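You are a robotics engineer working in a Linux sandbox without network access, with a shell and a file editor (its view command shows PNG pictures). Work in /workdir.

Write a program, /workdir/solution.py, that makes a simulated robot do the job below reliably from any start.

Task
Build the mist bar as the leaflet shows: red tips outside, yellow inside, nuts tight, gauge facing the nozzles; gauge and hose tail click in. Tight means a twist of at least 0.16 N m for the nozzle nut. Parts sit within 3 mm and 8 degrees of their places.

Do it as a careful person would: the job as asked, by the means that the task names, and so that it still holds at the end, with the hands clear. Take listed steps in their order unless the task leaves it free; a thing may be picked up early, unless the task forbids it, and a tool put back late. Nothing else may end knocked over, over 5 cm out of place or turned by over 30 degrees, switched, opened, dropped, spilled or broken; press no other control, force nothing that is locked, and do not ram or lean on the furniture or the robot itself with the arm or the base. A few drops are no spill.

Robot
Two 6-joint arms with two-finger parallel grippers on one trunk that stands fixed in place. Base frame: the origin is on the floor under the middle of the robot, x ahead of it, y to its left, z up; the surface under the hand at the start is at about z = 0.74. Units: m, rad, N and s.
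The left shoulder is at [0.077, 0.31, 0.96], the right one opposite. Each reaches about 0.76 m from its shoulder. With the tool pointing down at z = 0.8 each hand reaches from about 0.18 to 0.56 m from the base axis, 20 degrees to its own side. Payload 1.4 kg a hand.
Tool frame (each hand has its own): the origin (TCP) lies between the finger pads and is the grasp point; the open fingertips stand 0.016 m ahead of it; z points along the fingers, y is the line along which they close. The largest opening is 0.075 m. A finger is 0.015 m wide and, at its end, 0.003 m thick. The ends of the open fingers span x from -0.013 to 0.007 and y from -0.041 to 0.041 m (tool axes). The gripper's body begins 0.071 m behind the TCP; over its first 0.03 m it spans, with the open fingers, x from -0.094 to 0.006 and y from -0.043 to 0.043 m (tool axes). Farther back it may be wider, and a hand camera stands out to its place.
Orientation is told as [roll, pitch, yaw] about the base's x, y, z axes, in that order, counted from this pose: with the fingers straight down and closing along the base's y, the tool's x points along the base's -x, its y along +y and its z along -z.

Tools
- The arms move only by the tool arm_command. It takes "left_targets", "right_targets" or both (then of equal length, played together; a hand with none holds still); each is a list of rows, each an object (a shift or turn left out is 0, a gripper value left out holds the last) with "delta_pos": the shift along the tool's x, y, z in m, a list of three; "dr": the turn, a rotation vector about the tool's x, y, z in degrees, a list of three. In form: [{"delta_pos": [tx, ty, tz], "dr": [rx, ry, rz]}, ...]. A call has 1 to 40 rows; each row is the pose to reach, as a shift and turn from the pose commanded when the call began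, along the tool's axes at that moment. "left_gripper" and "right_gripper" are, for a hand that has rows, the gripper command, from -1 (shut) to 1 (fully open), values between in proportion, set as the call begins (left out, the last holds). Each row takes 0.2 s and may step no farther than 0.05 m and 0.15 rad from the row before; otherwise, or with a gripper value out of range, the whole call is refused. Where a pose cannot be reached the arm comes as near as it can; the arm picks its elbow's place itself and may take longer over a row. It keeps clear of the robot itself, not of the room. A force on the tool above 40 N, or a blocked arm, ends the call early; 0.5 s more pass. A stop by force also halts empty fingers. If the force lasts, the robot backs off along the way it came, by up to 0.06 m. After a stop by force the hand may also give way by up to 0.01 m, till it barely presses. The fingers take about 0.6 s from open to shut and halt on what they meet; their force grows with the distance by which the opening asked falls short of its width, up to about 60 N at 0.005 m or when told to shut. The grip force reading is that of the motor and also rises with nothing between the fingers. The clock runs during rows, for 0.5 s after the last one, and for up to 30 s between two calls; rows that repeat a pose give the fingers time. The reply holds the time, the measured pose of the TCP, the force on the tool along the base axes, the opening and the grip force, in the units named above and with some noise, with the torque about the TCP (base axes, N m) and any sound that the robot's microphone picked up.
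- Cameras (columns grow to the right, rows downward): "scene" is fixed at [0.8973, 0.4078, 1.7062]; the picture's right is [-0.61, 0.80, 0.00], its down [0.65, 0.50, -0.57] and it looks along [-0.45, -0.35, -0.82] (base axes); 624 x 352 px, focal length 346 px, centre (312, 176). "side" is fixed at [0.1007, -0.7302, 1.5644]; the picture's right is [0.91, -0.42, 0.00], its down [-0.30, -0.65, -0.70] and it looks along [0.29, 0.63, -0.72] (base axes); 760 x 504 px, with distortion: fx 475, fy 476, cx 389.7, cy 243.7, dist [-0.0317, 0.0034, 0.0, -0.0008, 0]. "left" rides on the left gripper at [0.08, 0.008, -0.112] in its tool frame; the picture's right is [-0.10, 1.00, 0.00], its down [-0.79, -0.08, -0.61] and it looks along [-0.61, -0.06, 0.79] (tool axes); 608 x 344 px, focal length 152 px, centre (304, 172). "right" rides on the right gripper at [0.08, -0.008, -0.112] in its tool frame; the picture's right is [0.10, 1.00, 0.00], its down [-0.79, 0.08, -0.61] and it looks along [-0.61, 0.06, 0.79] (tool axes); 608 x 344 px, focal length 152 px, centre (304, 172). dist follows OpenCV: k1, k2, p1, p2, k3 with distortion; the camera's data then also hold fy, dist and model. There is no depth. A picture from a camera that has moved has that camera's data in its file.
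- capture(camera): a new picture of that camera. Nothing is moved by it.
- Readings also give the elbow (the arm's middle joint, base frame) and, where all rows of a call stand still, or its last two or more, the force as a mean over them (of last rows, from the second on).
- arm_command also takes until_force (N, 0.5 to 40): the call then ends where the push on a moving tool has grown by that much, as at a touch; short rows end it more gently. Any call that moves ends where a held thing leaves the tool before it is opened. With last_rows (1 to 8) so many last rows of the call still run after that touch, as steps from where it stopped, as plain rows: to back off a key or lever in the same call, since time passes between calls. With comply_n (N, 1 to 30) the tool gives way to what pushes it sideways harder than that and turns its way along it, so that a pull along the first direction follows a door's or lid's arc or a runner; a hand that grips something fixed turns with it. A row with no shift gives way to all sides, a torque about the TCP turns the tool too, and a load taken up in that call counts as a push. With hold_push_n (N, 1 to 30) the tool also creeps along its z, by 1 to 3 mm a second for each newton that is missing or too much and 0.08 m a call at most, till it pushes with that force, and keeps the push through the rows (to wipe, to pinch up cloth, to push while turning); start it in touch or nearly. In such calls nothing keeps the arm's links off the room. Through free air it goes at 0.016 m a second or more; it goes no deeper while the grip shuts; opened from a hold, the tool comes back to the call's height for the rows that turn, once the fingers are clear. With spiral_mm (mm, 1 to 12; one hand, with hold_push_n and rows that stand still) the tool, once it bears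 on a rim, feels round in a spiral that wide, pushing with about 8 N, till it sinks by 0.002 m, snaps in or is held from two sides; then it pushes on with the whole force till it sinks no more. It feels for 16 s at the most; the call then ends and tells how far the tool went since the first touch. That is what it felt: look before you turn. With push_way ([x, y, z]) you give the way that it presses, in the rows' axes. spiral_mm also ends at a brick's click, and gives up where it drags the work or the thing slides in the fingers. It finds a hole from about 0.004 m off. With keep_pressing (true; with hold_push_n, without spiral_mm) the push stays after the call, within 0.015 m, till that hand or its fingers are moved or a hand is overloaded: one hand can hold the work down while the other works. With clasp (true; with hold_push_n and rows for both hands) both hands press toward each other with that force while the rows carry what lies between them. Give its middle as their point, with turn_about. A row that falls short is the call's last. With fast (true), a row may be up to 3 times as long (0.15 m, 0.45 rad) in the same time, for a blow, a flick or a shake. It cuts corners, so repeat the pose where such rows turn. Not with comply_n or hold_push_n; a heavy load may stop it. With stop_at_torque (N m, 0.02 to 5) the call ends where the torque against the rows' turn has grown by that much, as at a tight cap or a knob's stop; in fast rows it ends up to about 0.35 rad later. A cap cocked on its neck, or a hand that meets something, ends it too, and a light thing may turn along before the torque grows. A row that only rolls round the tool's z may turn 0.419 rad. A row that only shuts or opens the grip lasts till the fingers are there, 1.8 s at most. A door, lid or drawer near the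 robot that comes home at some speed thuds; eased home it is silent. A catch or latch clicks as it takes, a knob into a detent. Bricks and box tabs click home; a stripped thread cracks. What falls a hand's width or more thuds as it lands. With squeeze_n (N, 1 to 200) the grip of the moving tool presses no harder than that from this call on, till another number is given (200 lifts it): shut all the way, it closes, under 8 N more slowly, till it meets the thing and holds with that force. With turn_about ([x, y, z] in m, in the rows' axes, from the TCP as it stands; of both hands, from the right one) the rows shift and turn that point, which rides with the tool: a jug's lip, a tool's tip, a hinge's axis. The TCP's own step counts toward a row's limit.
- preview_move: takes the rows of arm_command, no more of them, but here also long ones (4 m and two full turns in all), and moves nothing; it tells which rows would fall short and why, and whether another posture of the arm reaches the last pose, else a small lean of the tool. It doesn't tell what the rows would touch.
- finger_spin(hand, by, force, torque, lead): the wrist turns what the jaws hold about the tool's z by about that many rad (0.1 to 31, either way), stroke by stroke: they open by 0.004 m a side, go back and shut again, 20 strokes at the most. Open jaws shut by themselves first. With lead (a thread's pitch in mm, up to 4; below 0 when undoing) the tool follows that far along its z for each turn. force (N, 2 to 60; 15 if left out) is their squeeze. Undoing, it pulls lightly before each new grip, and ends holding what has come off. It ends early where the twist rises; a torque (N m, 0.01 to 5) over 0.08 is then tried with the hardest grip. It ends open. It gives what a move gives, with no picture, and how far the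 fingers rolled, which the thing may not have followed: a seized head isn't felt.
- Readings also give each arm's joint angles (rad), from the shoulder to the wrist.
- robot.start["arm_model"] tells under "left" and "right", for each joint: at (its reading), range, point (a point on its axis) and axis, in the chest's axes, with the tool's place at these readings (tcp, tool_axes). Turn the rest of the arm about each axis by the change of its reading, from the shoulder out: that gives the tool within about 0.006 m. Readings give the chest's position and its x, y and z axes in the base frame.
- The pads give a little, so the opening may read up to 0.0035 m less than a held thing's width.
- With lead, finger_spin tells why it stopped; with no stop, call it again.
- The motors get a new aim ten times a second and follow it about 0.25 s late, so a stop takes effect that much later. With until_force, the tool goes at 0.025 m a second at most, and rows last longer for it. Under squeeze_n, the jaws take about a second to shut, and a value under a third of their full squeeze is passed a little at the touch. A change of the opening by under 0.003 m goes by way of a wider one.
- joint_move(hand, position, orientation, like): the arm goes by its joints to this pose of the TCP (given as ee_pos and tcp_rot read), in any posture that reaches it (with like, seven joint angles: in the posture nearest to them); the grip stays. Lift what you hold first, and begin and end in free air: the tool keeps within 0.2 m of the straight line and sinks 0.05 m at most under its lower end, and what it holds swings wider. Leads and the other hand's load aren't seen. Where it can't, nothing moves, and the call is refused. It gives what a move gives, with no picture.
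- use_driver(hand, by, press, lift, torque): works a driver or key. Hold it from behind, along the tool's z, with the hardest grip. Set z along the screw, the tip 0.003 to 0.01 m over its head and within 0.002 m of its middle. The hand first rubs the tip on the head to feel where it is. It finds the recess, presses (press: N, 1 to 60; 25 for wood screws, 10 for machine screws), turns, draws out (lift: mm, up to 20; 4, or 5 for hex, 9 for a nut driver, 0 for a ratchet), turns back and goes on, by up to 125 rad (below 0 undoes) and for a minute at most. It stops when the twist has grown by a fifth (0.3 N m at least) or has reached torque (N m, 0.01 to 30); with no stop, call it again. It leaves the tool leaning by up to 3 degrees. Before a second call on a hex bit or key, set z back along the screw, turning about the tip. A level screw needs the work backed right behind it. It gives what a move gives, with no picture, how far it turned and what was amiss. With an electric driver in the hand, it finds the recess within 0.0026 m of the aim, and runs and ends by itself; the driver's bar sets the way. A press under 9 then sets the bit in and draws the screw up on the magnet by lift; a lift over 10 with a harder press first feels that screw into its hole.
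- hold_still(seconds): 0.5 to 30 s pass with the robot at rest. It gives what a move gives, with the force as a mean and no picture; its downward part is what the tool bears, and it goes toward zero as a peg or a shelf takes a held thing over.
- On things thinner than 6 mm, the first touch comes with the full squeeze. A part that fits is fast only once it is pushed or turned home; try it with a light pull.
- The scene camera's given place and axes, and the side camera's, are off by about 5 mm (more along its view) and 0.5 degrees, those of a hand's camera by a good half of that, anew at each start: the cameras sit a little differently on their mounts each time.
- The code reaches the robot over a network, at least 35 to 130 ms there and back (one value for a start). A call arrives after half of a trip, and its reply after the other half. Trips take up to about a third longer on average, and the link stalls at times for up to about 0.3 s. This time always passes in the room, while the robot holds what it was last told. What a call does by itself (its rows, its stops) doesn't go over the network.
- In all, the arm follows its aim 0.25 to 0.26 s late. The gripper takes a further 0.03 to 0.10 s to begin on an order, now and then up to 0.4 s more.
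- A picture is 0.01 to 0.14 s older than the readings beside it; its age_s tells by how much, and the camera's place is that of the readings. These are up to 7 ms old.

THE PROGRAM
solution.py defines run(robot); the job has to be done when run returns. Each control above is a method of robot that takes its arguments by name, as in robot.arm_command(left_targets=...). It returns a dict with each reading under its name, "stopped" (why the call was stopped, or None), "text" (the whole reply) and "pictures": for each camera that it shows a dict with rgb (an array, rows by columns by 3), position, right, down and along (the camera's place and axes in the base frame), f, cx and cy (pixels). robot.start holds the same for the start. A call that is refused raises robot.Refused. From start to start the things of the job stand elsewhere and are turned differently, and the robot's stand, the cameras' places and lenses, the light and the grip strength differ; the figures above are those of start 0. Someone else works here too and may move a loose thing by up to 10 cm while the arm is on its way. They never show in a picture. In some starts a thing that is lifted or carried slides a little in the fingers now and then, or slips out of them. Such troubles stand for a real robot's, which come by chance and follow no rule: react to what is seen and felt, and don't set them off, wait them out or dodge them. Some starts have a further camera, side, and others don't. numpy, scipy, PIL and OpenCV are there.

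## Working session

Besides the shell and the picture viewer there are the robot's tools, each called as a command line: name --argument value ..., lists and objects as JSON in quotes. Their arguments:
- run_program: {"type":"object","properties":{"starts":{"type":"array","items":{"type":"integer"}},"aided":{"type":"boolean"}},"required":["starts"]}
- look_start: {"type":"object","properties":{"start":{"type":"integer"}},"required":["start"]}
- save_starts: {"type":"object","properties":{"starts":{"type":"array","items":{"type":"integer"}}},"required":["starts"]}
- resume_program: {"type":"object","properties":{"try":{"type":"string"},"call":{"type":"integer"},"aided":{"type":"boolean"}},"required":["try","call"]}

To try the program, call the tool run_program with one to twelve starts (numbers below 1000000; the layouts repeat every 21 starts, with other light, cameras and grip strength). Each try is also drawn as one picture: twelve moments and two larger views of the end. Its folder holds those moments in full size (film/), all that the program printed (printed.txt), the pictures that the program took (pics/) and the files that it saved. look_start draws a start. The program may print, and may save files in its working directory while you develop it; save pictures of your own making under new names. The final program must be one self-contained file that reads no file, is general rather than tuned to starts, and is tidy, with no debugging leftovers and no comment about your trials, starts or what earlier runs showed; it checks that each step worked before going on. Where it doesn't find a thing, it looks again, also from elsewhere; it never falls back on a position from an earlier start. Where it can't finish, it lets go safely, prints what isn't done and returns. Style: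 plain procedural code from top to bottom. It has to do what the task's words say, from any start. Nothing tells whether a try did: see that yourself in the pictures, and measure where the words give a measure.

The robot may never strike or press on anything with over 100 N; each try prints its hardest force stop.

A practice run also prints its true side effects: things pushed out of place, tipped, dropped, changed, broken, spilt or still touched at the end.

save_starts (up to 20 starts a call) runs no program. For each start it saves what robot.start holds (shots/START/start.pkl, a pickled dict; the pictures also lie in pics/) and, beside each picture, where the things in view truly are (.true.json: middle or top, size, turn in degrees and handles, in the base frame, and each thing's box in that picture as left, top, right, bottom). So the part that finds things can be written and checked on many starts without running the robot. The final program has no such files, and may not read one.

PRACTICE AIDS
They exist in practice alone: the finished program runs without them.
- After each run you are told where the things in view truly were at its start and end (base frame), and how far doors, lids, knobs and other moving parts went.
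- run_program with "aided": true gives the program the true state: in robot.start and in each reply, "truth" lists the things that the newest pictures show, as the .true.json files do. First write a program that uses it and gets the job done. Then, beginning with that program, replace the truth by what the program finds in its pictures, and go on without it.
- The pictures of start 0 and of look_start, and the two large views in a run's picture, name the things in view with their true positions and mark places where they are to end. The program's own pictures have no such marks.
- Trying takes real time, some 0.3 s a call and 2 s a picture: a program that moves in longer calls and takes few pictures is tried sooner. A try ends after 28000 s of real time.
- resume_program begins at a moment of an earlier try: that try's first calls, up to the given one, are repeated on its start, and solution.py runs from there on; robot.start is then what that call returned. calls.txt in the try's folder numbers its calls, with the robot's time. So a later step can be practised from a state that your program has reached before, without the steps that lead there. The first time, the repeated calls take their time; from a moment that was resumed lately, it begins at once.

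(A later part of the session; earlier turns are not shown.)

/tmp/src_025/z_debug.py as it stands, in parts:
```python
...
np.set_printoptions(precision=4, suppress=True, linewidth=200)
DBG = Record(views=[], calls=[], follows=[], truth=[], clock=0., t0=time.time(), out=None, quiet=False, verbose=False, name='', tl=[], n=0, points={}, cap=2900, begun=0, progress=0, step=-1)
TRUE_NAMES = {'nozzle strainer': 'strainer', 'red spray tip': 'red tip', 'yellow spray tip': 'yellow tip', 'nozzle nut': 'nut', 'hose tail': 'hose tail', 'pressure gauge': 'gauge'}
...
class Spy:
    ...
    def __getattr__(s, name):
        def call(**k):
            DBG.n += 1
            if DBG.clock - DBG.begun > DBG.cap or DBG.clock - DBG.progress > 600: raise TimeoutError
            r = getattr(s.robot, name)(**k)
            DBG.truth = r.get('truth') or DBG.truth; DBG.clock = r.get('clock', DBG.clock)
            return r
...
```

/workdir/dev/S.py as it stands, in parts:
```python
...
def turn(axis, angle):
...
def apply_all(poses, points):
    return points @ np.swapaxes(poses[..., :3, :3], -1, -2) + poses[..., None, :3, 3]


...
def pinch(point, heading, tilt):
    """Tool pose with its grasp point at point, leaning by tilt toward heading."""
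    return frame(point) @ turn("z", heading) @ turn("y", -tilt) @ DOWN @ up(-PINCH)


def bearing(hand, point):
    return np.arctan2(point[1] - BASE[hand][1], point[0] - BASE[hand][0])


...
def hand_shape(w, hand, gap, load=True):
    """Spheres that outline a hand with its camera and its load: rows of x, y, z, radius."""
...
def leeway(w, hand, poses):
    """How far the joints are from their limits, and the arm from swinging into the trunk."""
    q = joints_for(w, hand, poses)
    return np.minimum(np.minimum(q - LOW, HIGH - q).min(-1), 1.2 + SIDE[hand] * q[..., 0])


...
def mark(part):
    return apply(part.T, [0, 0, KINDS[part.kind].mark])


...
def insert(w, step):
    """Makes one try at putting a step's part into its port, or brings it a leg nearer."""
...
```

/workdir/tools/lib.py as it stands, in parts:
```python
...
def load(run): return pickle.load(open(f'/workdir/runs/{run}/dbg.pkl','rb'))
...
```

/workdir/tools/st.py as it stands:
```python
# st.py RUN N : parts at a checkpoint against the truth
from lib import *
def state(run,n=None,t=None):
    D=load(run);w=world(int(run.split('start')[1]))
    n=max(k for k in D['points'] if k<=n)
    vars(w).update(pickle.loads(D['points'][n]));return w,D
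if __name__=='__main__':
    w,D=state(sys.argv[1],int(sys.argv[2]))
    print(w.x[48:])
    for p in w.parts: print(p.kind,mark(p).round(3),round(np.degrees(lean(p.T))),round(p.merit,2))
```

run_program --starts '[8,29,50,16,37,20,83,41]' --aided true

```text
start 8: the program ran to its end; ended at 1169 s after 414 calls; force stops 0; side effects: none; picture: runs/026_start8/film.png
truly, at the start (base frame, m): mist bar manifold middle [0.495, 0.048, 0.775], turned -138.0 degrees; nozzle strainer middle [0.788, 0.465, 0.755], turned -109.0 degrees; red spray tip middle [0.773, 0.237, 0.757], turned 114.0 degrees; nozzle strainer middle [0.511, 0.227, 0.755], turned -99.0 degrees; yellow spray tip middle [0.748, 0.132, 0.757], turned -118.0 degrees; nozzle strainer middle [0.761, 0.402, 0.763], turned 78.0 degrees; yellow spray tip middle [0.581, 0.183, 0.749], turned 71.0 degrees; nozzle strainer middle [0.546, -0.068, 0.755], turned 106.0 degrees; red spray tip middle [0.723, 0.372, 0.757], turned -50.0 degrees; nozzle nut middle [0.503, -0.112, 0.751], turned 170.0 degrees; nozzle nut middle [0.229, -0.16, 0.759], turned 54.0 degrees; nozzle nut middle [0.348, 0.138, 0.751], turned 22.0 degrees; nozzle nut middle [0.364, -0.087, 0.759], turned 47.0 degrees; pressure gauge middle [0.795, 0.178, 0.787], turned 120.0 degrees; hose tail middle [0.451, 0.168, 0.768], turned -90.0 degrees; white fittings board middle [0.286, -0.165, 0.749], turned -133.0 degrees
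truly, at the end (base frame, m): mist bar manifold middle [0.495, 0.048, 0.775], turned -138.0 degrees; nozzle strainer middle [0.788, 0.465, 0.755], turned -109.0 degrees; red spray tip middle [0.794, 0.223, 0.757], turned -141.0 degrees; nozzle strainer middle [0.511, 0.227, 0.755], turned -99.0 degrees; yellow spray tip middle [0.748, 0.131, 0.757], turned -118.0 degrees; nozzle strainer middle [0.762, 0.401, 0.763], turned 78.0 degrees; yellow spray tip middle [0.581, 0.183, 0.749], turned 71.0 degrees; nozzle strainer middle [0.546, -0.068, 0.755], turned 106.0 degrees; red spray tip middle [0.724, 0.371, 0.757], turned -50.0 degrees; nozzle nut middle [0.503, -0.112, 0.751], turned 170.0 degrees; nozzle nut middle [0.229, -0.16, 0.759], turned 54.0 degrees; nozzle nut middle [0.348, 0.138, 0.751], turned 22.0 degrees; nozzle nut middle [0.364, -0.087, 0.759], turned 47.0 degrees; pressure gauge middle [0.796, 0.176, 0.787], turned 120.0 degrees; hose tail middle [0.451, 0.168, 0.768], turned -90.0 degrees; white parts board middle [0.709, 0.273, 0.75], turned -136.0 degrees
fitted 0
sim 1169 s, real 1144 s, cpu 368 s, 196 views, 260 MB

start 29: the program ran to its end; ended at 792 s after 273 calls; force stops 0; side effects: none; picture: runs/026_start29/film.png
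truly, at the start (base frame, m): mist bar manifold middle [0.495, 0.048, 0.775], turned -138.0 degrees; nozzle strainer middle [0.787, 0.466, 0.755], turned -109.0 degrees; red spray tip middle [0.773, 0.237, 0.757], turned 114.0 degrees; nozzle strainer middle [0.511, 0.227, 0.755], turned -99.0 degrees; yellow spray tip middle [0.748, 0.132, 0.757], turned -118.0 degrees; nozzle strainer middle [0.761, 0.403, 0.763], turned 78.0 degrees; yellow spray tip middle [0.581, 0.183, 0.749], turned 71.0 degrees; nozzle strainer middle [0.546, -0.068, 0.755], turned 106.0 degrees; red spray tip middle [0.723, 0.372, 0.757], turned -50.0 degrees; nozzle nut middle [0.503, -0.112, 0.751], turned 170.0 degrees; nozzle nut middle [0.229, -0.16, 0.759], turned 54.0 degrees; nozzle nut middle [0.348, 0.138, 0.751], turned 22.0 degrees; nozzle nut middle [0.364, -0.087, 0.759], turned 47.0 degrees; pressure gauge middle [0.795, 0.178, 0.787], turned 120.0 degrees; hose tail middle [0.451, 0.168, 0.768], turned -90.0 degrees; white fittings board middle [0.286, -0.165, 0.749], turned -133.0 degrees
truly, at the end (base frame, m): mist bar manifold middle [0.495, 0.048, 0.775], turned -138.0 degrees; nozzle strainer middle [0.787, 0.466, 0.755], turned -109.0 degrees; red spray tip middle [0.278, -0.044, 0.757], turned 23.0 degrees; nozzle strainer middle [0.511, 0.227, 0.755], turned -99.0 degrees; yellow spray tip middle [0.748, 0.132, 0.757], turned -118.0 degrees; nozzle strainer middle [0.761, 0.403, 0.763], turned 78.0 degrees; yellow spray tip middle [0.581, 0.183, 0.749], turned 71.0 degrees; nozzle strainer middle [0.546, -0.068, 0.755], turned 106.0 degrees; red spray tip middle [0.723, 0.372, 0.757], turned -50.0 degrees; nozzle nut middle [0.503, -0.112, 0.751], turned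 170.0 degrees; nozzle nut middle [0.229, -0.16, 0.759], turned 54.0 degrees; nozzle nut middle [0.348, 0.138, 0.751], turned 22.0 degrees; nozzle nut middle [0.364, -0.087, 0.759], turned 47.0 degrees; pressure gauge middle [0.795, 0.178, 0.787], turned 121.0 degrees; hose tail middle [0.451, 0.168, 0.768], turned -90.0 degrees; white fittings board middle [0.286, -0.165, 0.749], turned -133.0 degrees
fitted 0
sim 792 s, real 888 s, cpu 243 s, 125 views, 260 MB

start 50: the program ran to its end; ended at 717 s after 244 calls; force stops 0; side effects: none; picture: runs/026_start50/film.png
truly, at the start (base frame, m): mist bar manifold middle [0.495, 0.048, 0.775], turned -138.0 degrees; nozzle strainer middle [0.788, 0.465, 0.755], turned -109.0 degrees; red spray tip middle [0.773, 0.237, 0.757], turned 114.0 degrees; nozzle strainer middle [0.511, 0.227, 0.755], turned -99.0 degrees; yellow spray tip middle [0.748, 0.132, 0.757], turned -118.0 degrees; nozzle strainer middle [0.761, 0.402, 0.763], turned 78.0 degrees; yellow spray tip middle [0.581, 0.183, 0.749], turned 71.0 degrees; nozzle strainer middle [0.546, -0.068, 0.755], turned 106.0 degrees; red spray tip middle [0.723, 0.372, 0.757], turned -50.0 degrees; nozzle nut middle [0.503, -0.112, 0.751], turned 170.0 degrees; nozzle nut middle [0.229, -0.16, 0.759], turned 54.0 degrees; nozzle nut middle [0.348, 0.138, 0.751], turned 22.0 degrees; nozzle nut middle [0.364, -0.087, 0.759], turned 47.0 degrees; pressure gauge middle [0.795, 0.178, 0.787], turned 120.0 degrees; hose tail middle [0.451, 0.168, 0.768], turned -90.0 degrees; white fittings board middle [0.286, -0.165, 0.749], turned -133.0 degrees
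truly, at the end (base frame, m): mist bar manifold middle [0.495, 0.048, 0.775], turned -138.0 degrees; nozzle strainer middle [0.788, 0.465, 0.755], turned -109.0 degrees; red spray tip middle [0.773, 0.237, 0.757], turned 114.0 degrees; nozzle strainer middle [0.511, 0.227, 0.755], turned -99.0 degrees; yellow spray tip middle [0.748, 0.132, 0.757], turned -118.0 degrees; nozzle strainer middle [0.761, 0.402, 0.763], turned 78.0 degrees; yellow spray tip middle [0.581, 0.183, 0.749], turned 71.0 degrees; nozzle strainer middle [0.546, -0.068, 0.755], turned 106.0 degrees; red spray tip middle [0.723, 0.372, 0.757], turned -50.0 degrees; nozzle nut middle [0.503, -0.112, 0.751], turned 170.0 degrees; nozzle nut middle [0.229, -0.16, 0.759], turned 54.0 degrees; nozzle nut middle [0.348, 0.138, 0.751], turned 22.0 degrees; nozzle nut middle [0.364, -0.087, 0.759], turned 47.0 degrees; pressure gauge middle [0.795, 0.178, 0.787], turned 120.0 degrees; hose tail middle [0.451, 0.168, 0.768], turned -90.0 degrees; white parts board middle [0.708, 0.274, 0.75], turned -136.0 degrees
fitted 0
sim 717 s, real 814 s, cpu 227 s, 116 views, 260 MB

start 16: the program ran to its end; ended at 367 s after 127 calls; force stops 0; side effects: none; picture: runs/026_start16/film.png
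truly, at the start (base frame, m): mist bar manifold middle [0.519, -0.106, 0.775], turned 89.0 degrees; nozzle strainer middle [0.694, 0.221, 0.755], turned 18.0 degrees; red spray tip middle [0.399, 0.17, 0.757], turned 103.0 degrees; nozzle strainer middle [0.611, 0.245, 0.763], turned 138.0 degrees; yellow spray tip middle [0.757, 0.126, 0.749], turned 23.0 degrees; nozzle strainer middle [0.35, -0.119, 0.755], turned 175.0 degrees; yellow spray tip middle [0.337, 0.198, 0.749], turned -76.0 degrees; nozzle strainer middle [0.744, 0.18, 0.755], turned -74.0 degrees; red spray tip middle [0.534, 0.111, 0.757], turned 30.0 degrees; nozzle nut middle [0.539, -0.313, 0.759], turned 92.0 degrees; nozzle nut middle [0.418, -0.244, 0.755], turned -176.0 degrees; nozzle nut middle [0.414, -0.548, 0.751], turned 137.0 degrees; nozzle nut middle [0.49, -0.303, 0.759], turned -165.0 degrees; pressure gauge middle [0.599, 0.065, 0.787], turned 128.0 degrees; hose tail middle [0.34, -0.322, 0.768], turned 147.0 degrees; white fittings board middle [0.522, -0.387, 0.749], turned -91.0 degrees
truly, at the end (base frame, m): mist bar manifold middle [0.519, -0.106, 0.775], turned 89.0 degrees; nozzle strainer middle [0.694, 0.221, 0.755], turned 18.0 degrees; red spray tip middle [0.399, 0.17, 0.757], turned 103.0 degrees; nozzle strainer middle [0.611, 0.245, 0.763], turned 138.0 degrees; yellow spray tip middle [0.726, 0.14, 0.749], turned 19.0 degrees; nozzle strainer middle [0.35, -0.119, 0.755], turned 175.0 degrees; yellow spray tip middle [0.337, 0.198, 0.749], turned -76.0 degrees; nozzle strainer middle [0.744, 0.18, 0.755], turned -74.0 degrees; red spray tip middle [0.534, 0.111, 0.757], turned 30.0 degrees; nozzle nut middle [0.539, -0.313, 0.759], turned 92.0 degrees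; nozzle nut middle [0.418, -0.244, 0.755], turned -176.0 degrees; nozzle nut middle [0.414, -0.548, 0.751], turned 137.0 degrees; nozzle nut middle [0.49, -0.303, 0.759], turned -165.0 degrees; pressure gauge middle [0.459, 0.123, 0.787], turned -180.0 degrees; hose tail middle [0.34, -0.322, 0.768], turned 147.0 degrees; white parts board middle [0.507, 0.185, 0.75], turned -90.0 degrees
fitted 0
sim 367 s, real 512 s, cpu 106 s, 51 views, 260 MB

start 37: the program ran to its end; ended at 362 s after 129 calls; force stops 0; side effects: none; picture: runs/026_start37/film.png
truly, at the start (base frame, m): mist bar manifold middle [0.519, -0.106, 0.775], turned 89.0 degrees; nozzle strainer middle [0.694, 0.221, 0.755], turned 18.0 degrees; red spray tip middle [0.399, 0.17, 0.757], turned 103.0 degrees; nozzle strainer middle [0.611, 0.245, 0.763], turned 138.0 degrees; yellow spray tip middle [0.757, 0.126, 0.749], turned 23.0 degrees; nozzle strainer middle [0.35, -0.119, 0.755], turned 175.0 degrees; yellow spray tip middle [0.337, 0.198, 0.749], turned -76.0 degrees; nozzle strainer middle [0.744, 0.18, 0.755], turned -74.0 degrees; red spray tip middle [0.534, 0.111, 0.757], turned 30.0 degrees; nozzle nut middle [0.539, -0.313, 0.759], turned 92.0 degrees; nozzle nut middle [0.418, -0.244, 0.755], turned -176.0 degrees; nozzle nut middle [0.414, -0.548, 0.751], turned 137.0 degrees; nozzle nut middle [0.49, -0.303, 0.759], turned -165.0 degrees; pressure gauge middle [0.599, 0.065, 0.787], turned 128.0 degrees; hose tail middle [0.34, -0.322, 0.768], turned 147.0 degrees; white fittings board middle [0.522, -0.387, 0.749], turned -91.0 degrees
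truly, at the end (base frame, m): mist bar manifold middle [0.519, -0.106, 0.775], turned 89.0 degrees; nozzle strainer middle [0.694, 0.221, 0.755], turned 18.0 degrees; red spray tip middle [0.399, 0.17, 0.757], turned 103.0 degrees; nozzle strainer middle [0.611, 0.245, 0.763], turned 138.0 degrees; yellow spray tip middle [0.727, 0.141, 0.749], turned 17.0 degrees; nozzle strainer middle [0.35, -0.119, 0.755], turned 175.0 degrees; yellow spray tip middle [0.337, 0.198, 0.749], turned -76.0 degrees; nozzle strainer middle [0.744, 0.18, 0.755], turned -74.0 degrees; red spray tip middle [0.534, 0.111, 0.757], turned 30.0 degrees; nozzle nut middle [0.539, -0.313, 0.759], turned 92.0 degrees; nozzle nut middle [0.418, -0.244, 0.755], turned -176.0 degrees; nozzle nut middle [0.414, -0.548, 0.751], turned 137.0 degrees; nozzle nut middle [0.49, -0.303, 0.759], turned -165.0 degrees; pressure gauge middle [0.661, 0.365, 0.78], turned 179.0 degrees; hose tail middle [0.34, -0.322, 0.768], turned 147.0 degrees; white parts board middle [0.507, 0.185, 0.75], turned -90.0 degrees
fitted 0
sim 362 s, real 536 s, cpu 113 s, 49 views, 261 MB

start 20: the program ran to its end; ended at 416 s after 161 calls; force stops 0; side effects: none; picture: runs/026_start20/film.png
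truly, at the start (base frame, m): mist bar manifold middle [0.517, 0.138, 0.775], turned 87.0 degrees; nozzle strainer middle [0.497, 0.3, 0.755], turned -130.0 degrees; red spray tip middle [0.392, 0.406, 0.749], turned 173.0 degrees; nozzle strainer middle [0.399, 0.179, 0.755], turned 142.0 degrees; yellow spray tip middle [0.796, 0.43, 0.749], turned 124.0 degrees; nozzle strainer middle [0.414, 0.23, 0.755], turned 84.0 degrees; yellow spray tip middle [0.644, 0.316, 0.757], turned 37.0 degrees; nozzle strainer middle [0.406, 0.27, 0.755], turned -32.0 degrees; red spray tip middle [0.549, 0.62, 0.749], turned 61.0 degrees; nozzle nut middle [0.542, -0.253, 0.759], turned -103.0 degrees; nozzle nut middle [0.388, 0.118, 0.751], turned -154.0 degrees; nozzle nut middle [0.522, -0.151, 0.759], turned 118.0 degrees; nozzle nut middle [0.43, -0.115, 0.759], turned 65.0 degrees; pressure gauge middle [0.473, 0.621, 0.779], turned -170.0 degrees; hose tail middle [0.611, -0.224, 0.776], turned -5.0 degrees; white fittings board middle [0.549, -0.171, 0.749], turned -96.0 degrees
truly, at the end (base frame, m): mist bar manifold middle [0.517, 0.138, 0.775], turned 87.0 degrees; nozzle strainer middle [0.497, 0.3, 0.755], turned -130.0 degrees; red spray tip middle [0.392, 0.406, 0.749], turned 173.0 degrees; nozzle strainer middle [0.399, 0.179, 0.755], turned 142.0 degrees; yellow spray tip middle [0.73, 0.429, 0.749], turned 128.0 degrees; nozzle strainer middle [0.414, 0.23, 0.755], turned 84.0 degrees; yellow spray tip middle [0.644, 0.316, 0.757], turned 37.0 degrees; nozzle strainer middle [0.406, 0.27, 0.755], turned -32.0 degrees; red spray tip middle [0.549, 0.62, 0.749], turned 61.0 degrees; nozzle nut middle [0.542, -0.253, 0.759], turned -103.0 degrees;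 nozzle nut middle [0.388, 0.118, 0.751], turned -154.0 degrees; nozzle nut middle [0.522, -0.151, 0.759], turned 118.0 degrees; nozzle nut middle [0.43, -0.115, 0.759], turned 65.0 degrees; pressure gauge middle [0.438, 0.605, 0.78], turned -134.0 degrees; hose tail middle [0.611, -0.224, 0.776], turned -5.0 degrees; white parts board middle [0.557, 0.435, 0.75], turned -90.0 degrees
fitted 0
sim 416 s, real 568 s, cpu 110 s, 59 views, 261 MB

start 83: the program ran to its end; ended at 392 s after 142 calls; force stops 0; side effects: none; picture: runs/026_start83/film.png
truly, at the start (base frame, m): mist bar manifold middle [0.517, 0.138, 0.775], turned 87.0 degrees; nozzle strainer middle [0.497, 0.3, 0.755], turned -130.0 degrees; red spray tip middle [0.392, 0.406, 0.749], turned 173.0 degrees; nozzle strainer middle [0.399, 0.179, 0.755], turned 142.0 degrees; yellow spray tip middle [0.796, 0.43, 0.749], turned 124.0 degrees; nozzle strainer middle [0.414, 0.23, 0.755], turned 84.0 degrees; yellow spray tip middle [0.644, 0.316, 0.757], turned 37.0 degrees; nozzle strainer middle [0.406, 0.27, 0.755], turned -32.0 degrees; red spray tip middle [0.549, 0.62, 0.749], turned 61.0 degrees; nozzle nut middle [0.542, -0.253, 0.759], turned -103.0 degrees; nozzle nut middle [0.388, 0.118, 0.751], turned -154.0 degrees; nozzle nut middle [0.522, -0.151, 0.759], turned 118.0 degrees; nozzle nut middle [0.43, -0.115, 0.759], turned 65.0 degrees; pressure gauge middle [0.473, 0.621, 0.779], turned -170.0 degrees; hose tail middle [0.611, -0.224, 0.776], turned -5.0 degrees; white fittings board middle [0.549, -0.171, 0.749], turned -96.0 degrees
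truly, at the end (base frame, m): mist bar manifold middle [0.517, 0.138, 0.775], turned 87.0 degrees; nozzle strainer middle [0.497, 0.3, 0.755], turned -130.0 degrees; red spray tip middle [0.392, 0.406, 0.749], turned 173.0 degrees; nozzle strainer middle [0.399, 0.179, 0.755], turned 142.0 degrees; yellow spray tip middle [0.733, 0.443, 0.749], turned 91.0 degrees; nozzle strainer middle [0.414, 0.23, 0.755], turned 84.0 degrees; yellow spray tip middle [0.644, 0.316, 0.757], turned 37.0 degrees; nozzle strainer middle [0.406, 0.27, 0.755], turned -32.0 degrees; red spray tip middle [0.549, 0.62, 0.749], turned 61.0 degrees; nozzle nut middle [0.542, -0.253, 0.759], turned -103.0 degrees; nozzle nut middle [0.388, 0.118, 0.751], turned -154.0 degrees; nozzle nut middle [0.522, -0.151, 0.759], turned 118.0 degrees; nozzle nut middle [0.43, -0.115, 0.759], turned 65.0 degrees; pressure gauge middle [0.497, -0.071, 0.787], turned 136.0 degrees; hose tail middle [0.611, -0.224, 0.776], turned -5.0 degrees; white fittings board middle [0.549, -0.171, 0.749], turned -96.0 degrees
fitted 0
sim 392 s, real 571 s, cpu 114 s, 56 views, 260 MB

start 41: the program ran to its end; ended at 388 s after 136 calls; force stops 0; side effects: none; picture: runs/026_start41/film.png
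truly, at the start (base frame, m): mist bar manifold middle [0.517, 0.138, 0.775], turned 87.0 degrees; nozzle strainer middle [0.497, 0.3, 0.755], turned -130.0 degrees; red spray tip middle [0.392, 0.406, 0.749], turned 173.0 degrees; nozzle strainer middle [0.399, 0.179, 0.755], turned 142.0 degrees; yellow spray tip middle [0.796, 0.43, 0.749], turned 124.0 degrees; nozzle strainer middle [0.414, 0.23, 0.755], turned 84.0 degrees; yellow spray tip middle [0.644, 0.316, 0.757], turned 37.0 degrees; nozzle strainer middle [0.406, 0.27, 0.755], turned -32.0 degrees; red spray tip middle [0.549, 0.62, 0.749], turned 61.0 degrees; nozzle nut middle [0.542, -0.253, 0.759], turned -103.0 degrees; nozzle nut middle [0.388, 0.118, 0.751], turned -154.0 degrees; nozzle nut middle [0.522, -0.151, 0.759], turned 118.0 degrees; nozzle nut middle [0.43, -0.115, 0.759], turned 65.0 degrees; pressure gauge middle [0.473, 0.621, 0.779], turned -170.0 degrees; hose tail middle [0.611, -0.224, 0.776], turned -5.0 degrees; white fittings board middle [0.549, -0.171, 0.749], turned -96.0 degrees
truly, at the end (base frame, m): mist bar manifold middle [0.517, 0.138, 0.775], turned 87.0 degrees; nozzle strainer middle [0.497, 0.3, 0.755], turned -130.0 degrees; red spray tip middle [0.392, 0.406, 0.749], turned 173.0 degrees; nozzle strainer middle [0.399, 0.179, 0.755], turned 142.0 degrees; yellow spray tip middle [0.736, 0.443, 0.749], turned 96.0 degrees; nozzle strainer middle [0.414, 0.23, 0.755], turned 84.0 degrees; yellow spray tip middle [0.644, 0.316, 0.757], turned 37.0 degrees; nozzle strainer middle [0.406, 0.27, 0.755], turned -32.0 degrees; red spray tip middle [0.549, 0.62, 0.749], turned 61.0 degrees; nozzle nut middle [0.542, -0.253, 0.759], turned -103.0 degrees;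 nozzle nut middle [0.388, 0.118, 0.751], turned -154.0 degrees; nozzle nut middle [0.522, -0.151, 0.759], turned 118.0 degrees; nozzle nut middle [0.43, -0.115, 0.759], turned 65.0 degrees; pressure gauge middle [0.51, 0.376, 0.787], turned -180.0 degrees; hose tail middle [0.611, -0.224, 0.776], turned -5.0 degrees; white parts board middle [0.557, 0.435, 0.75], turned -90.0 degrees
fitted 0
sim 388 s, real 535 s, cpu 106 s, 56 views, 260 MB
```

```bash
cd /workdir; for s in 8 29 50; do echo == $s; W=150 tools/g 026_start$s 0 1200 "STEP|route|gap|NOT|GONE|LOST|BLOCK|drag|!|REFUSED|TIGHT" | head -50; done
```

```text
== 8
 234 STEP call 73
 234 STEP strainer 0.745850880777238 call 73
 274 NOT TAKEN strainer [0.7869 0.4648 0.7711] True
 283 NOT TAKEN gauge [0.7929 0.1766 0.7696] True
 290 NOT TAKEN gauge [0.7994 0.177 0.7676] True
 298 NOT TAKEN gauge [0.7974 0.1763 0.7684] True
 418 NOT TAKEN gauge [0.7994 0.1774 0.768] True
 425 NOT TAKEN gauge [0.7977 0.1759 0.7683] True
 425 STEP strainer 0.746187880440069 call 134
 436 NOT TAKEN strainer [0.7902 0.4654 0.7701] True
 444 NOT TAKEN gauge [0.7985 0.1762 0.7681] True
 562 NOT TAKEN gauge [0.8 0.1764 0.7681] True
 570 NOT TAKEN gauge [0.7949 0.1772 0.7689] True
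 577 NOT TAKEN gauge [0.798 0.1767 0.7686] True
 695 NOT TAKEN gauge [0.7931 0.1779 0.7697] True
 695 STEP red tip 0.7152278869383416 call 230
 695 route red tip left tilt 56 cost 11.0 11.0 slant -0.35 
 706 route red tip left tilt 56 cost 8.8 8.8 slant -0.12 
 730 gap 0.0 0.011 [-4.9 1.4 12.4]
 732 NOT TAKEN red tip [0.7738 0.2375 0.7598] False
 732 STEP red tip 0.7165627862336874 call 255
 732 route red tip left tilt 58 cost 10.0 10.0 slant -0.35 
 742 NOT TAKEN red tip [0.7984 0.2229 0.7585] True
 749 NOT TAKEN gauge [0.7997 0.1748 0.7677] True
 757 NOT TAKEN gauge [0.7927 0.1765 0.7692] True
 880 NOT TAKEN gauge [0.7971 0.1759 0.7683] True
 887 NOT TAKEN gauge [0.8018 0.1759 0.7673] True
 895 NOT TAKEN gauge [0.7926 0.1756 0.769] True
 971 STEP red tip 0.7373703592213487 call 352
1020 NOT TAKEN red tip [0.7931 0.223 0.7605] True
1028 NOT TAKEN gauge [0.8017 0.1737 0.7672] True
1036 NOT TAKEN gauge [0.7965 0.1754 0.7689] True
1043 NOT TAKEN gauge [0.8013 0.1757 0.7673] True
1161 NOT TAKEN gauge [0.7999 0.1743 0.7682] True
1169 NOT TAKEN gauge [0.7948 0.1761 0.7687] True
== 29
 238 STEP call 74
 238 STEP strainer 0.7414853689056434 call 74
 278 NOT TAKEN strainer [0.7883 0.4615 0.769] True
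 288 NOT TAKEN gauge [0.7993 0.1718 0.7676] True
 296 NOT TAKEN gauge [0.7926 0.1727 0.7689] True
 303 NOT TAKEN gauge [0.799 0.1721 0.7674] True
 423 NOT TAKEN gauge [0.8012 0.172 0.7675] True
 432 NOT TAKEN gauge [0.7946 0.173 0.7688] True
 432 STEP strainer 0.7425784423507268 call 135
 441 NOT TAKEN strainer [0.7863 0.4612 0.7713] True
 451 NOT TAKEN gauge [0.7971 0.1728 0.7688] True
 528 route gauge left tilt 66 cost 1.1 1.2 slant 0.0 
 585 NOT TAKEN gauge [0.7534 0.1252 0.757] True
 608 NOT TAKEN gauge [0.7462 0.1233 0.7594] True
 624 NOT TAKEN gauge [0.7558 0.12 0.7555] True
 744 NOT TAKEN gauge [0.7978 0.1715 0.7686] True
 744 STEP red tip 0.7134700212172855 call 247
 744 route red tip left tilt 56 cost 10.0 10.0 slant -0.35 
 753 route red tip left tilt 58 cost 8.0 8.0 slant -0.22 
 769 gap 0.0111 0.011 [-1. 0.4 18.7]
== 50
 232 STEP call 73
 232 STEP strainer 0.7433845602297944 call 73
 274 NOT TAKEN strainer [0.783 0.4567 0.7709] True
 274 route gauge left tilt 68 cost 4.5 5.4 slant -0.02 
 282 NOT TAKEN gauge [0.7918 0.1682 0.7686] True
 290 NOT TAKEN gauge [0.7949 0.1678 0.7665] True
 297 NOT TAKEN gauge [0.7947 0.1672 0.7673] True
 418 route gauge left tilt 70 cost 8.0 10.6 slant -0.35 
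 436 NOT TAKEN gauge [0.7959 0.1722 0.7702] False
 445 NOT TAKEN gauge [0.789 0.1687 0.7692] True
 445 STEP strainer 0.7446978768865742 call 148
 456 NOT TAKEN strainer [0.784 0.4553 0.7716] True
 465 NOT TAKEN gauge [0.7962 0.1661 0.7667] True
 585 NOT TAKEN gauge [0.7913 0.1686 0.7693] True
 592 NOT TAKEN gauge [0.7959 0.1681 0.7674] True
 600 NOT TAKEN gauge [0.7982 0.166 0.7672] True
 717 NOT TAKEN gauge [0.7944 0.1664 0.7679] True
```

look_start --start 8

```text
clock: 0.0
left_ee_pos: [0.2474, 0.4857, 0.9776]
left_tcp_rot: [0.012, 0.004, 0.001]
left_ft_force: [0.5, 0.3, 1.4]
left_torque: [0.03, -0.01, -0.02]
left_finger_gap: 0.0751
left_finger_force: 0.1
left_joint angles: [-0.67, 0.089, 0.0, 1.744, 1.306, 1.583, -0.668]
left_elbow: [0.094, 0.3269, 1.2232]
right_ee_pos: [0.2632, -0.0766, 0.979]
right_tcp_rot: [-0.002, -0.009, 0.002]
right_ft_force: [-0.9, 0.2, 0.3]
right_torque: [0.0, -0.01, 0.02]
right_finger_gap: 0.0751
right_finger_force: 0.1
right_joint angles: [0.738, 0.229, 0.0, 1.573, 1.335, 1.578, 0.737]
right_elbow: [0.1189, -0.2459, 1.2171]
chest position: [0.0, -0.0001, 0.96]
chest axes: [[1.0, 0.0, 0.0], [0.0, 1.0, 0.0], [0.0, 0.0, 1.0]]
pictures: runs/027_start8/pics/000_scene.png, runs/027_start8/pics/000_right.png, runs/027_start8/pics/000_left.png, runs/027_start8/pics/000_side.png
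```

```bash
cd /workdir; python -c "
import cv2,numpy as np
a=cv2.imread('runs/026_start8/pics/000_side.png') if __import__('os').path.exists('runs/026_start8/pics/000_side.png') else cv2.imread('shots/8/pics/000_side.png')
b=cv2.imread('shots/8/pics/000_scene.png')
print(a.shape,b.shape)
a=cv2.resize(a[60:330,200:620],None,fx=2.6,fy=2.6,interpolation=cv2.INTER_CUBIC);b=cv2.resize(b[100:352,100:520],None,fx=2.6,fy=2.6,interpolation=cv2.INTER_CUBIC)
cv2.imwrite('v/a.png',np.vstack([a,b]))"
```

```text
(504, 760, 3) (352, 624, 3)
```

View /workdir/v/a.png

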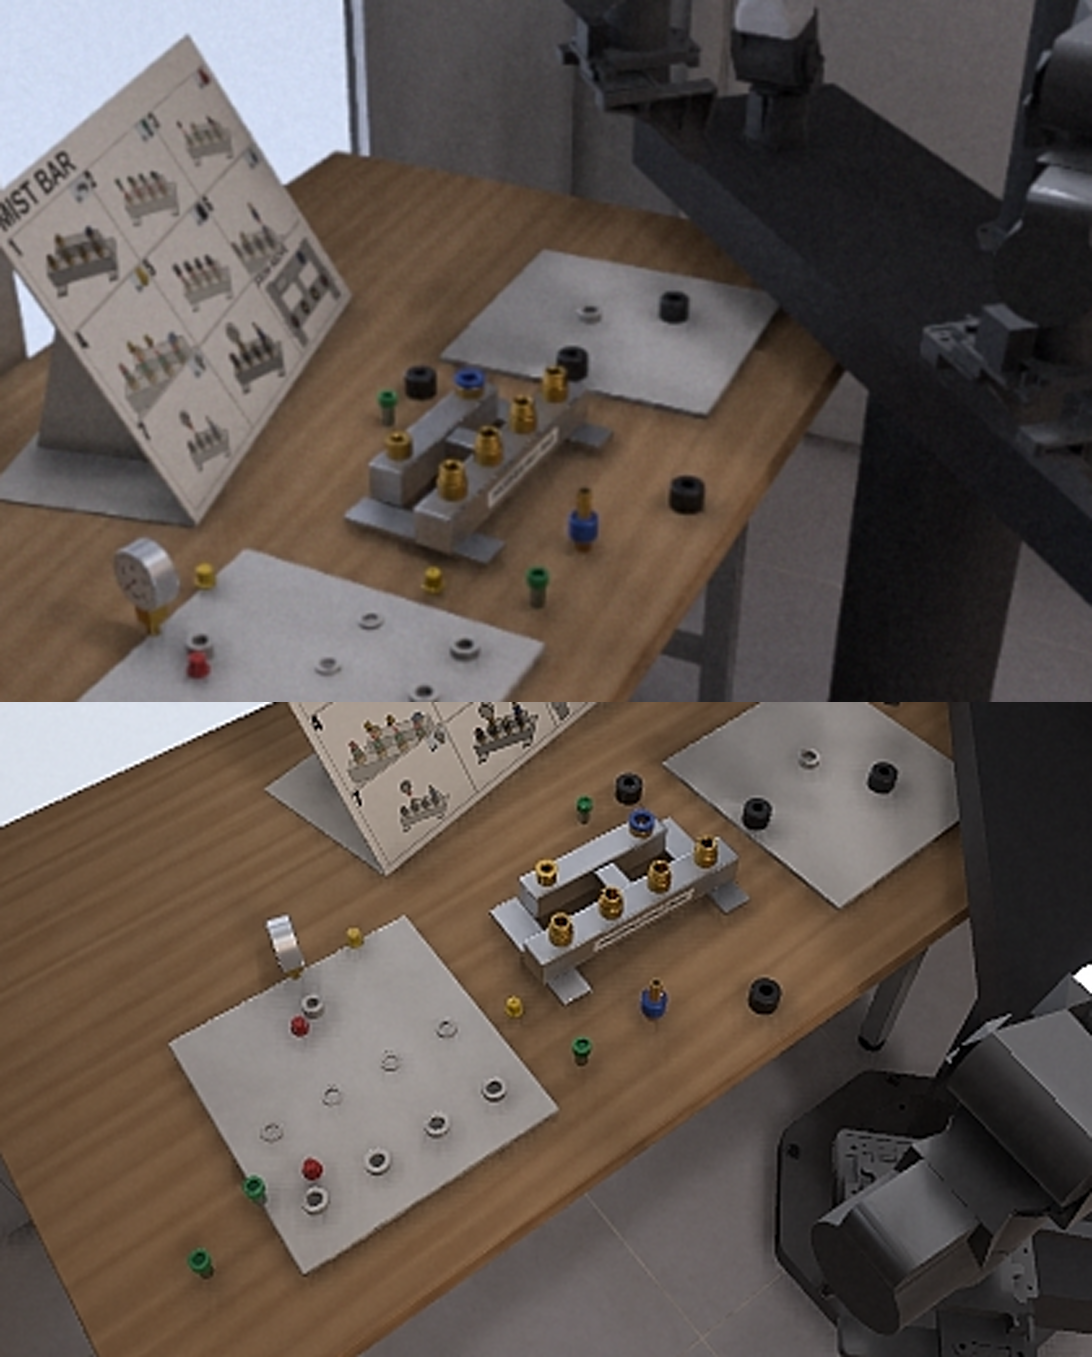

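```bash
cd /workdir; cat src/d_calib.py | head -75; cat > /tmp/r.py <<'EOF'
import sys; sys.path.insert(0,'/workdir/tools')
from st import *
for run in ['026_start8','026_start29','026_start50']:
  D=load(run);w,D=state(run,sorted(D['points'])[0]);print(run,w.x[:18].round(3))
  g=[p for p in w.parts if p.kind=='gauge'][0];print(mark(g),np.degrees(np.arctan2(g.T[1,0],g.T[0,0])-bearing('left',mark(g))))
  b=bearing('left',mark(g))
  for z in (.805,.815):
    for yaw in (-.5,-.35,-.2,0,.35):
      out=[]
      for roll in (-.5,-.25,0,.25,.5):
        r,t=np.meshgrid(np.arange(.68,.79,.001),np.radians(np.arange(55,90,.5)));r=r.ravel();t=t.ravel()
        P=pinch(np.c_[.06+r*np.cos(b),.3+r*np.sin(b),r*0+z],b+yaw,t)@turn('z',roll)
        sh=hand_shape(w,'left',.05,False)[-1]
        ok=(leeway(w,'left',P)>0)&(apply_all(P,sh[None,:3])[:,0,2]-sh[3]>.748)
        i=np.argmax(r*ok);out.append('%.3f/%d'%(r[i],np.degrees(t[i])))
      print(z,yaw,out)
EOF
python /tmp/r.py
```

```text
# ---------------------------------------------------------------- calibration
# One Kalman filter holds, for each arm, its joint offsets, base pose and camera mount;
# the mounts of the fixed cameras; and the manifold's place and turn on the table.

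SLOT = {"left": slice(0, 18), "right": slice(18, 36), "scene": slice(36, 42),
        "side": slice(42, 48), "manifold": slice(48, 51)}
ARM_DOUBT = np.array([10, 25, 10, 55, 55, 55, 14, 10, 6, 6, 20, 1, 2, 2, 4, 5, 5, 5]) / 1e3
CAMERA_DOUBT = np.repeat([.008, .01], 3)
PLACE_DOUBT = np.array([.2, .2, 1])
SHAKE = np.repeat([.0007, .004], 3)                 # of a hand camera, from view to view
FINGERTIP = np.array([(5, 0, 16), (5, 1.8, 16), (-4, 0, 16), (7, 6.5, -4), (-19, 0, -4)]) / 1e3


def tool_pose(x, hand, q):
    error = x[..., SLOT[hand]]
    return about(BASE[hand], shift(error[..., 6:12])) @ forward(hand, q + error[..., :6])


def joints_for(w, hand, T):
    error = w.x[SLOT[hand]]
    return inverse(hand, about(BASE[hand], inv(shift(error[6:12]))) @ T) - error[:6]


def tool(w, hand):
    return tool_pose(w.x, hand, w.arm[hand].q)


def camera_pose(x, view):
    T = tool_pose(x, view.camera, view.q) @ view.mount if view.camera in HANDS else view.told
    return T @ shift(x[..., SLOT[view.camera]][..., -6:])


def manifold_pose(x):
    place = x[..., SLOT["manifold"]]
    return frame(place * [1, 1, 0] + [0, 0, TABLE]) @ turn("z", place[..., 2])


def blobs(view, colour):
    mask = (np.minimum(view.maps[colour], view.free) > 32).astype(np.uint8)
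    _, _, stats, middles = cv2.connectedComponentsWithStats(
        cv2.morphologyEx(mask, cv2.MORPH_CLOSE, np.ones((3, 3))))
    return middles[1:][stats[1:, cv2.CC_STAT_AREA] >= 4]


def on_level(view, uv, z):
    d = rays(view, uv)
    return view.pose[:3, 3] + d * (z - view.pose[2, 3]) / np.minimum(d[..., 2:], -1e-3)


def landmarks(w):
    """The places and colours of the six ports as they look now, in the manifold's frame."""
    capped = [round(seat[0, 3] * 1e3) for kind, seat in w.fitted.values() if kind == "nut"]
    places = [(x, -21, 75 if x in capped else 55) for x in NOZZLES] + [(-58, 47, 55), (58, 47, 60)]
    return np.array(places) / 1e3, ["black" if x in capped else "yellow" for x in NOZZLES] + ["yellow", "blue"]


def spot_manifold(view, places, colours):
    """Rough poses of the manifold, from the pattern of its ports."""
    uv = [blobs(view, colour) for colour in colours]
    spots = [on_level(view, u, TABLE + z) @ [1, 1j, 0] for u, z in zip(uv, places[:, 2])]
    marks, guesses = places @ [1, 1j, 0], []
    if not all(map(len, spots)):
        return []
    for i, j in itertools.combinations(range(6), 2):
        gain = (spots[j] - spots[i][:, None]) / (marks[j] - marks[i])
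        for a, b in np.argwhere(np.abs(np.abs(gain) - 1.05) < .35):
            misses = [np.abs(spots[k] - spots[i][a] - gain[a, b] * (marks[k] - marks[i]))
                      for k in range(6)]
            trust = np.exp(-(np.array([m.min() for m in misses]) / .01) ** 2)
            if trust.sum() > 3.6:
                guesses.append((trust, np.array([u[m.argmin()] for u, m in zip(uv, misses)]),
                                spots[i][a] - gain[a, b] * marks[i], np.angle(gain[a, b])))
    poses = []
    for trust, seen, middle, yaw in sorted(guesses, key=lambda g: -g[0].sum())[:20]:
        T, d = frame([middle.real, middle.imag, TABLE]) @ turn("z", yaw), np.zeros(6)
026_start8 [ 0.014  0.015  0.007 -0.02   0.053 -0.001 -0.004  0.007  0.002  0.005 -0.018  0.    -0.001 -0.    -0.001  0.005  0.002  0.001]
[0.7916 0.1716 0.7659] 101.43863919083361
0.805 -0.5 ['0.717/72', '0.719/70', '0.725/70', '0.734/72', '0.745/75']
0.805 -0.35 ['0.733/72', '0.733/70', '0.737/70', '0.745/72', '0.755/75']
0.805 -0.2 ['0.745/73', '0.743/70', '0.745/70', '0.751/72', '0.759/75']
0.805 0 ['0.754/73', '0.749/70', '0.749/70', '0.752/72', '0.757/75']
0.805 0.35 ['0.750/73', '0.741/70', '0.736/70', '0.734/72', '0.735/75']
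0.815 -0.5 ['0.723/76', '0.726/74', '0.731/73', '0.741/76', '0.751/79']
0.815 -0.35 ['0.739/76', '0.740/74', '0.744/74', '0.752/76', '0.760/79']
0.815 -0.2 ['0.751/76', '0.750/74', '0.752/74', '0.758/76', '0.765/79']
0.815 0 ['0.760/76', '0.757/74', '0.756/74', '0.759/76', '0.763/79']
0.815 0.35 ['0.756/76', '0.748/74', '0.743/74', '0.741/76', '0.740/79']
026_start29 [ 0.012  0.013  0.009 -0.02   0.054 -0.009 -0.006  0.003  0.001  0.004 -0.019  0.    -0.001  0.003 -0.004  0.004 -0.002  0.003]
[0.7904 0.1715 0.7661] 134.2768598515467
0.805 -0.5 ['0.715/72', '0.717/70', '0.723/70', '0.732/71', '0.744/75']
0.805 -0.35 ['0.732/73', '0.731/70', '0.736/70', '0.743/72', '0.753/75']
0.805 -0.2 ['0.744/73', '0.741/70', '0.744/70', '0.749/72', '0.758/75']
0.805 0 ['0.753/73', '0.748/70', '0.748/70', '0.751/72', '0.756/75']
0.805 0.35 ['0.749/72', '0.740/70', '0.735/70', '0.733/72', '0.734/75']
0.815 -0.5 ['0.721/76', '0.724/74', '0.730/74', '0.739/76', '0.749/79']
0.815 -0.35 ['0.737/76', '0.739/74', '0.742/74', '0.750/76', '0.758/78']
0.815 -0.2 ['0.749/76', '0.749/74', '0.751/74', '0.756/75', '0.763/79']
0.815 0 ['0.759/76', '0.756/74', '0.755/74', '0.758/76', '0.762/79']
0.815 0.35 ['0.755/76', '0.747/74', '0.742/74', '0.740/76', '0.740/79']
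026_start50 [ 0.011  0.013  0.011 -0.021  0.053 -0.001 -0.007  0.001  0.002  0.004 -0.017  0.     0.    -0.     0.002  0.004  0.001  0.003]
[0.7872 0.1673 0.7663] 120.95144560986446
0.805 -0.5 ['0.714/72', '0.716/70', '0.722/70', '0.732/72', '0.743/75']
0.805 -0.35 ['0.731/73', '0.730/70', '0.735/70', '0.742/71', '0.752/75']
0.805 -0.2 ['0.743/73', '0.741/70', '0.743/70', '0.749/72', '0.757/75']
0.805 0 ['0.752/72', '0.747/70', '0.747/70', '0.750/72', '0.756/75']
0.805 0.35 ['0.749/73', '0.740/70', '0.735/70', '0.733/72', '0.734/75']
0.815 -0.5 ['0.720/76', '0.723/74', '0.729/74', '0.738/75', '0.748/79']
0.815 -0.35 ['0.736/76', '0.738/74', '0.742/74', '0.749/75', '0.758/79']
0.815 -0.2 ['0.749/76', '0.748/74', '0.750/74', '0.756/76', '0.763/79']
0.815 0 ['0.758/76', '0.755/74', '0.754/74', '0.757/75', '0.762/79']
0.815 0.35 ['0.755/76', '0.747/74', '0.742/74', '0.740/76', '0.740/79']
```

```bash
cd /workdir; sed -i 's/cap=2900/cap=3600/; s/DBG.progress > 600/DBG.progress > 700/' src/z_debug.py; python tools/build.py debug; rm -rf /tmp/src_026; cp -r src /tmp/src_026; df -h /workdir | tail -1; du -sh runs
```

```text
/dev/vda        252G  9.6G   72G  12% /
6.9G	runs
```

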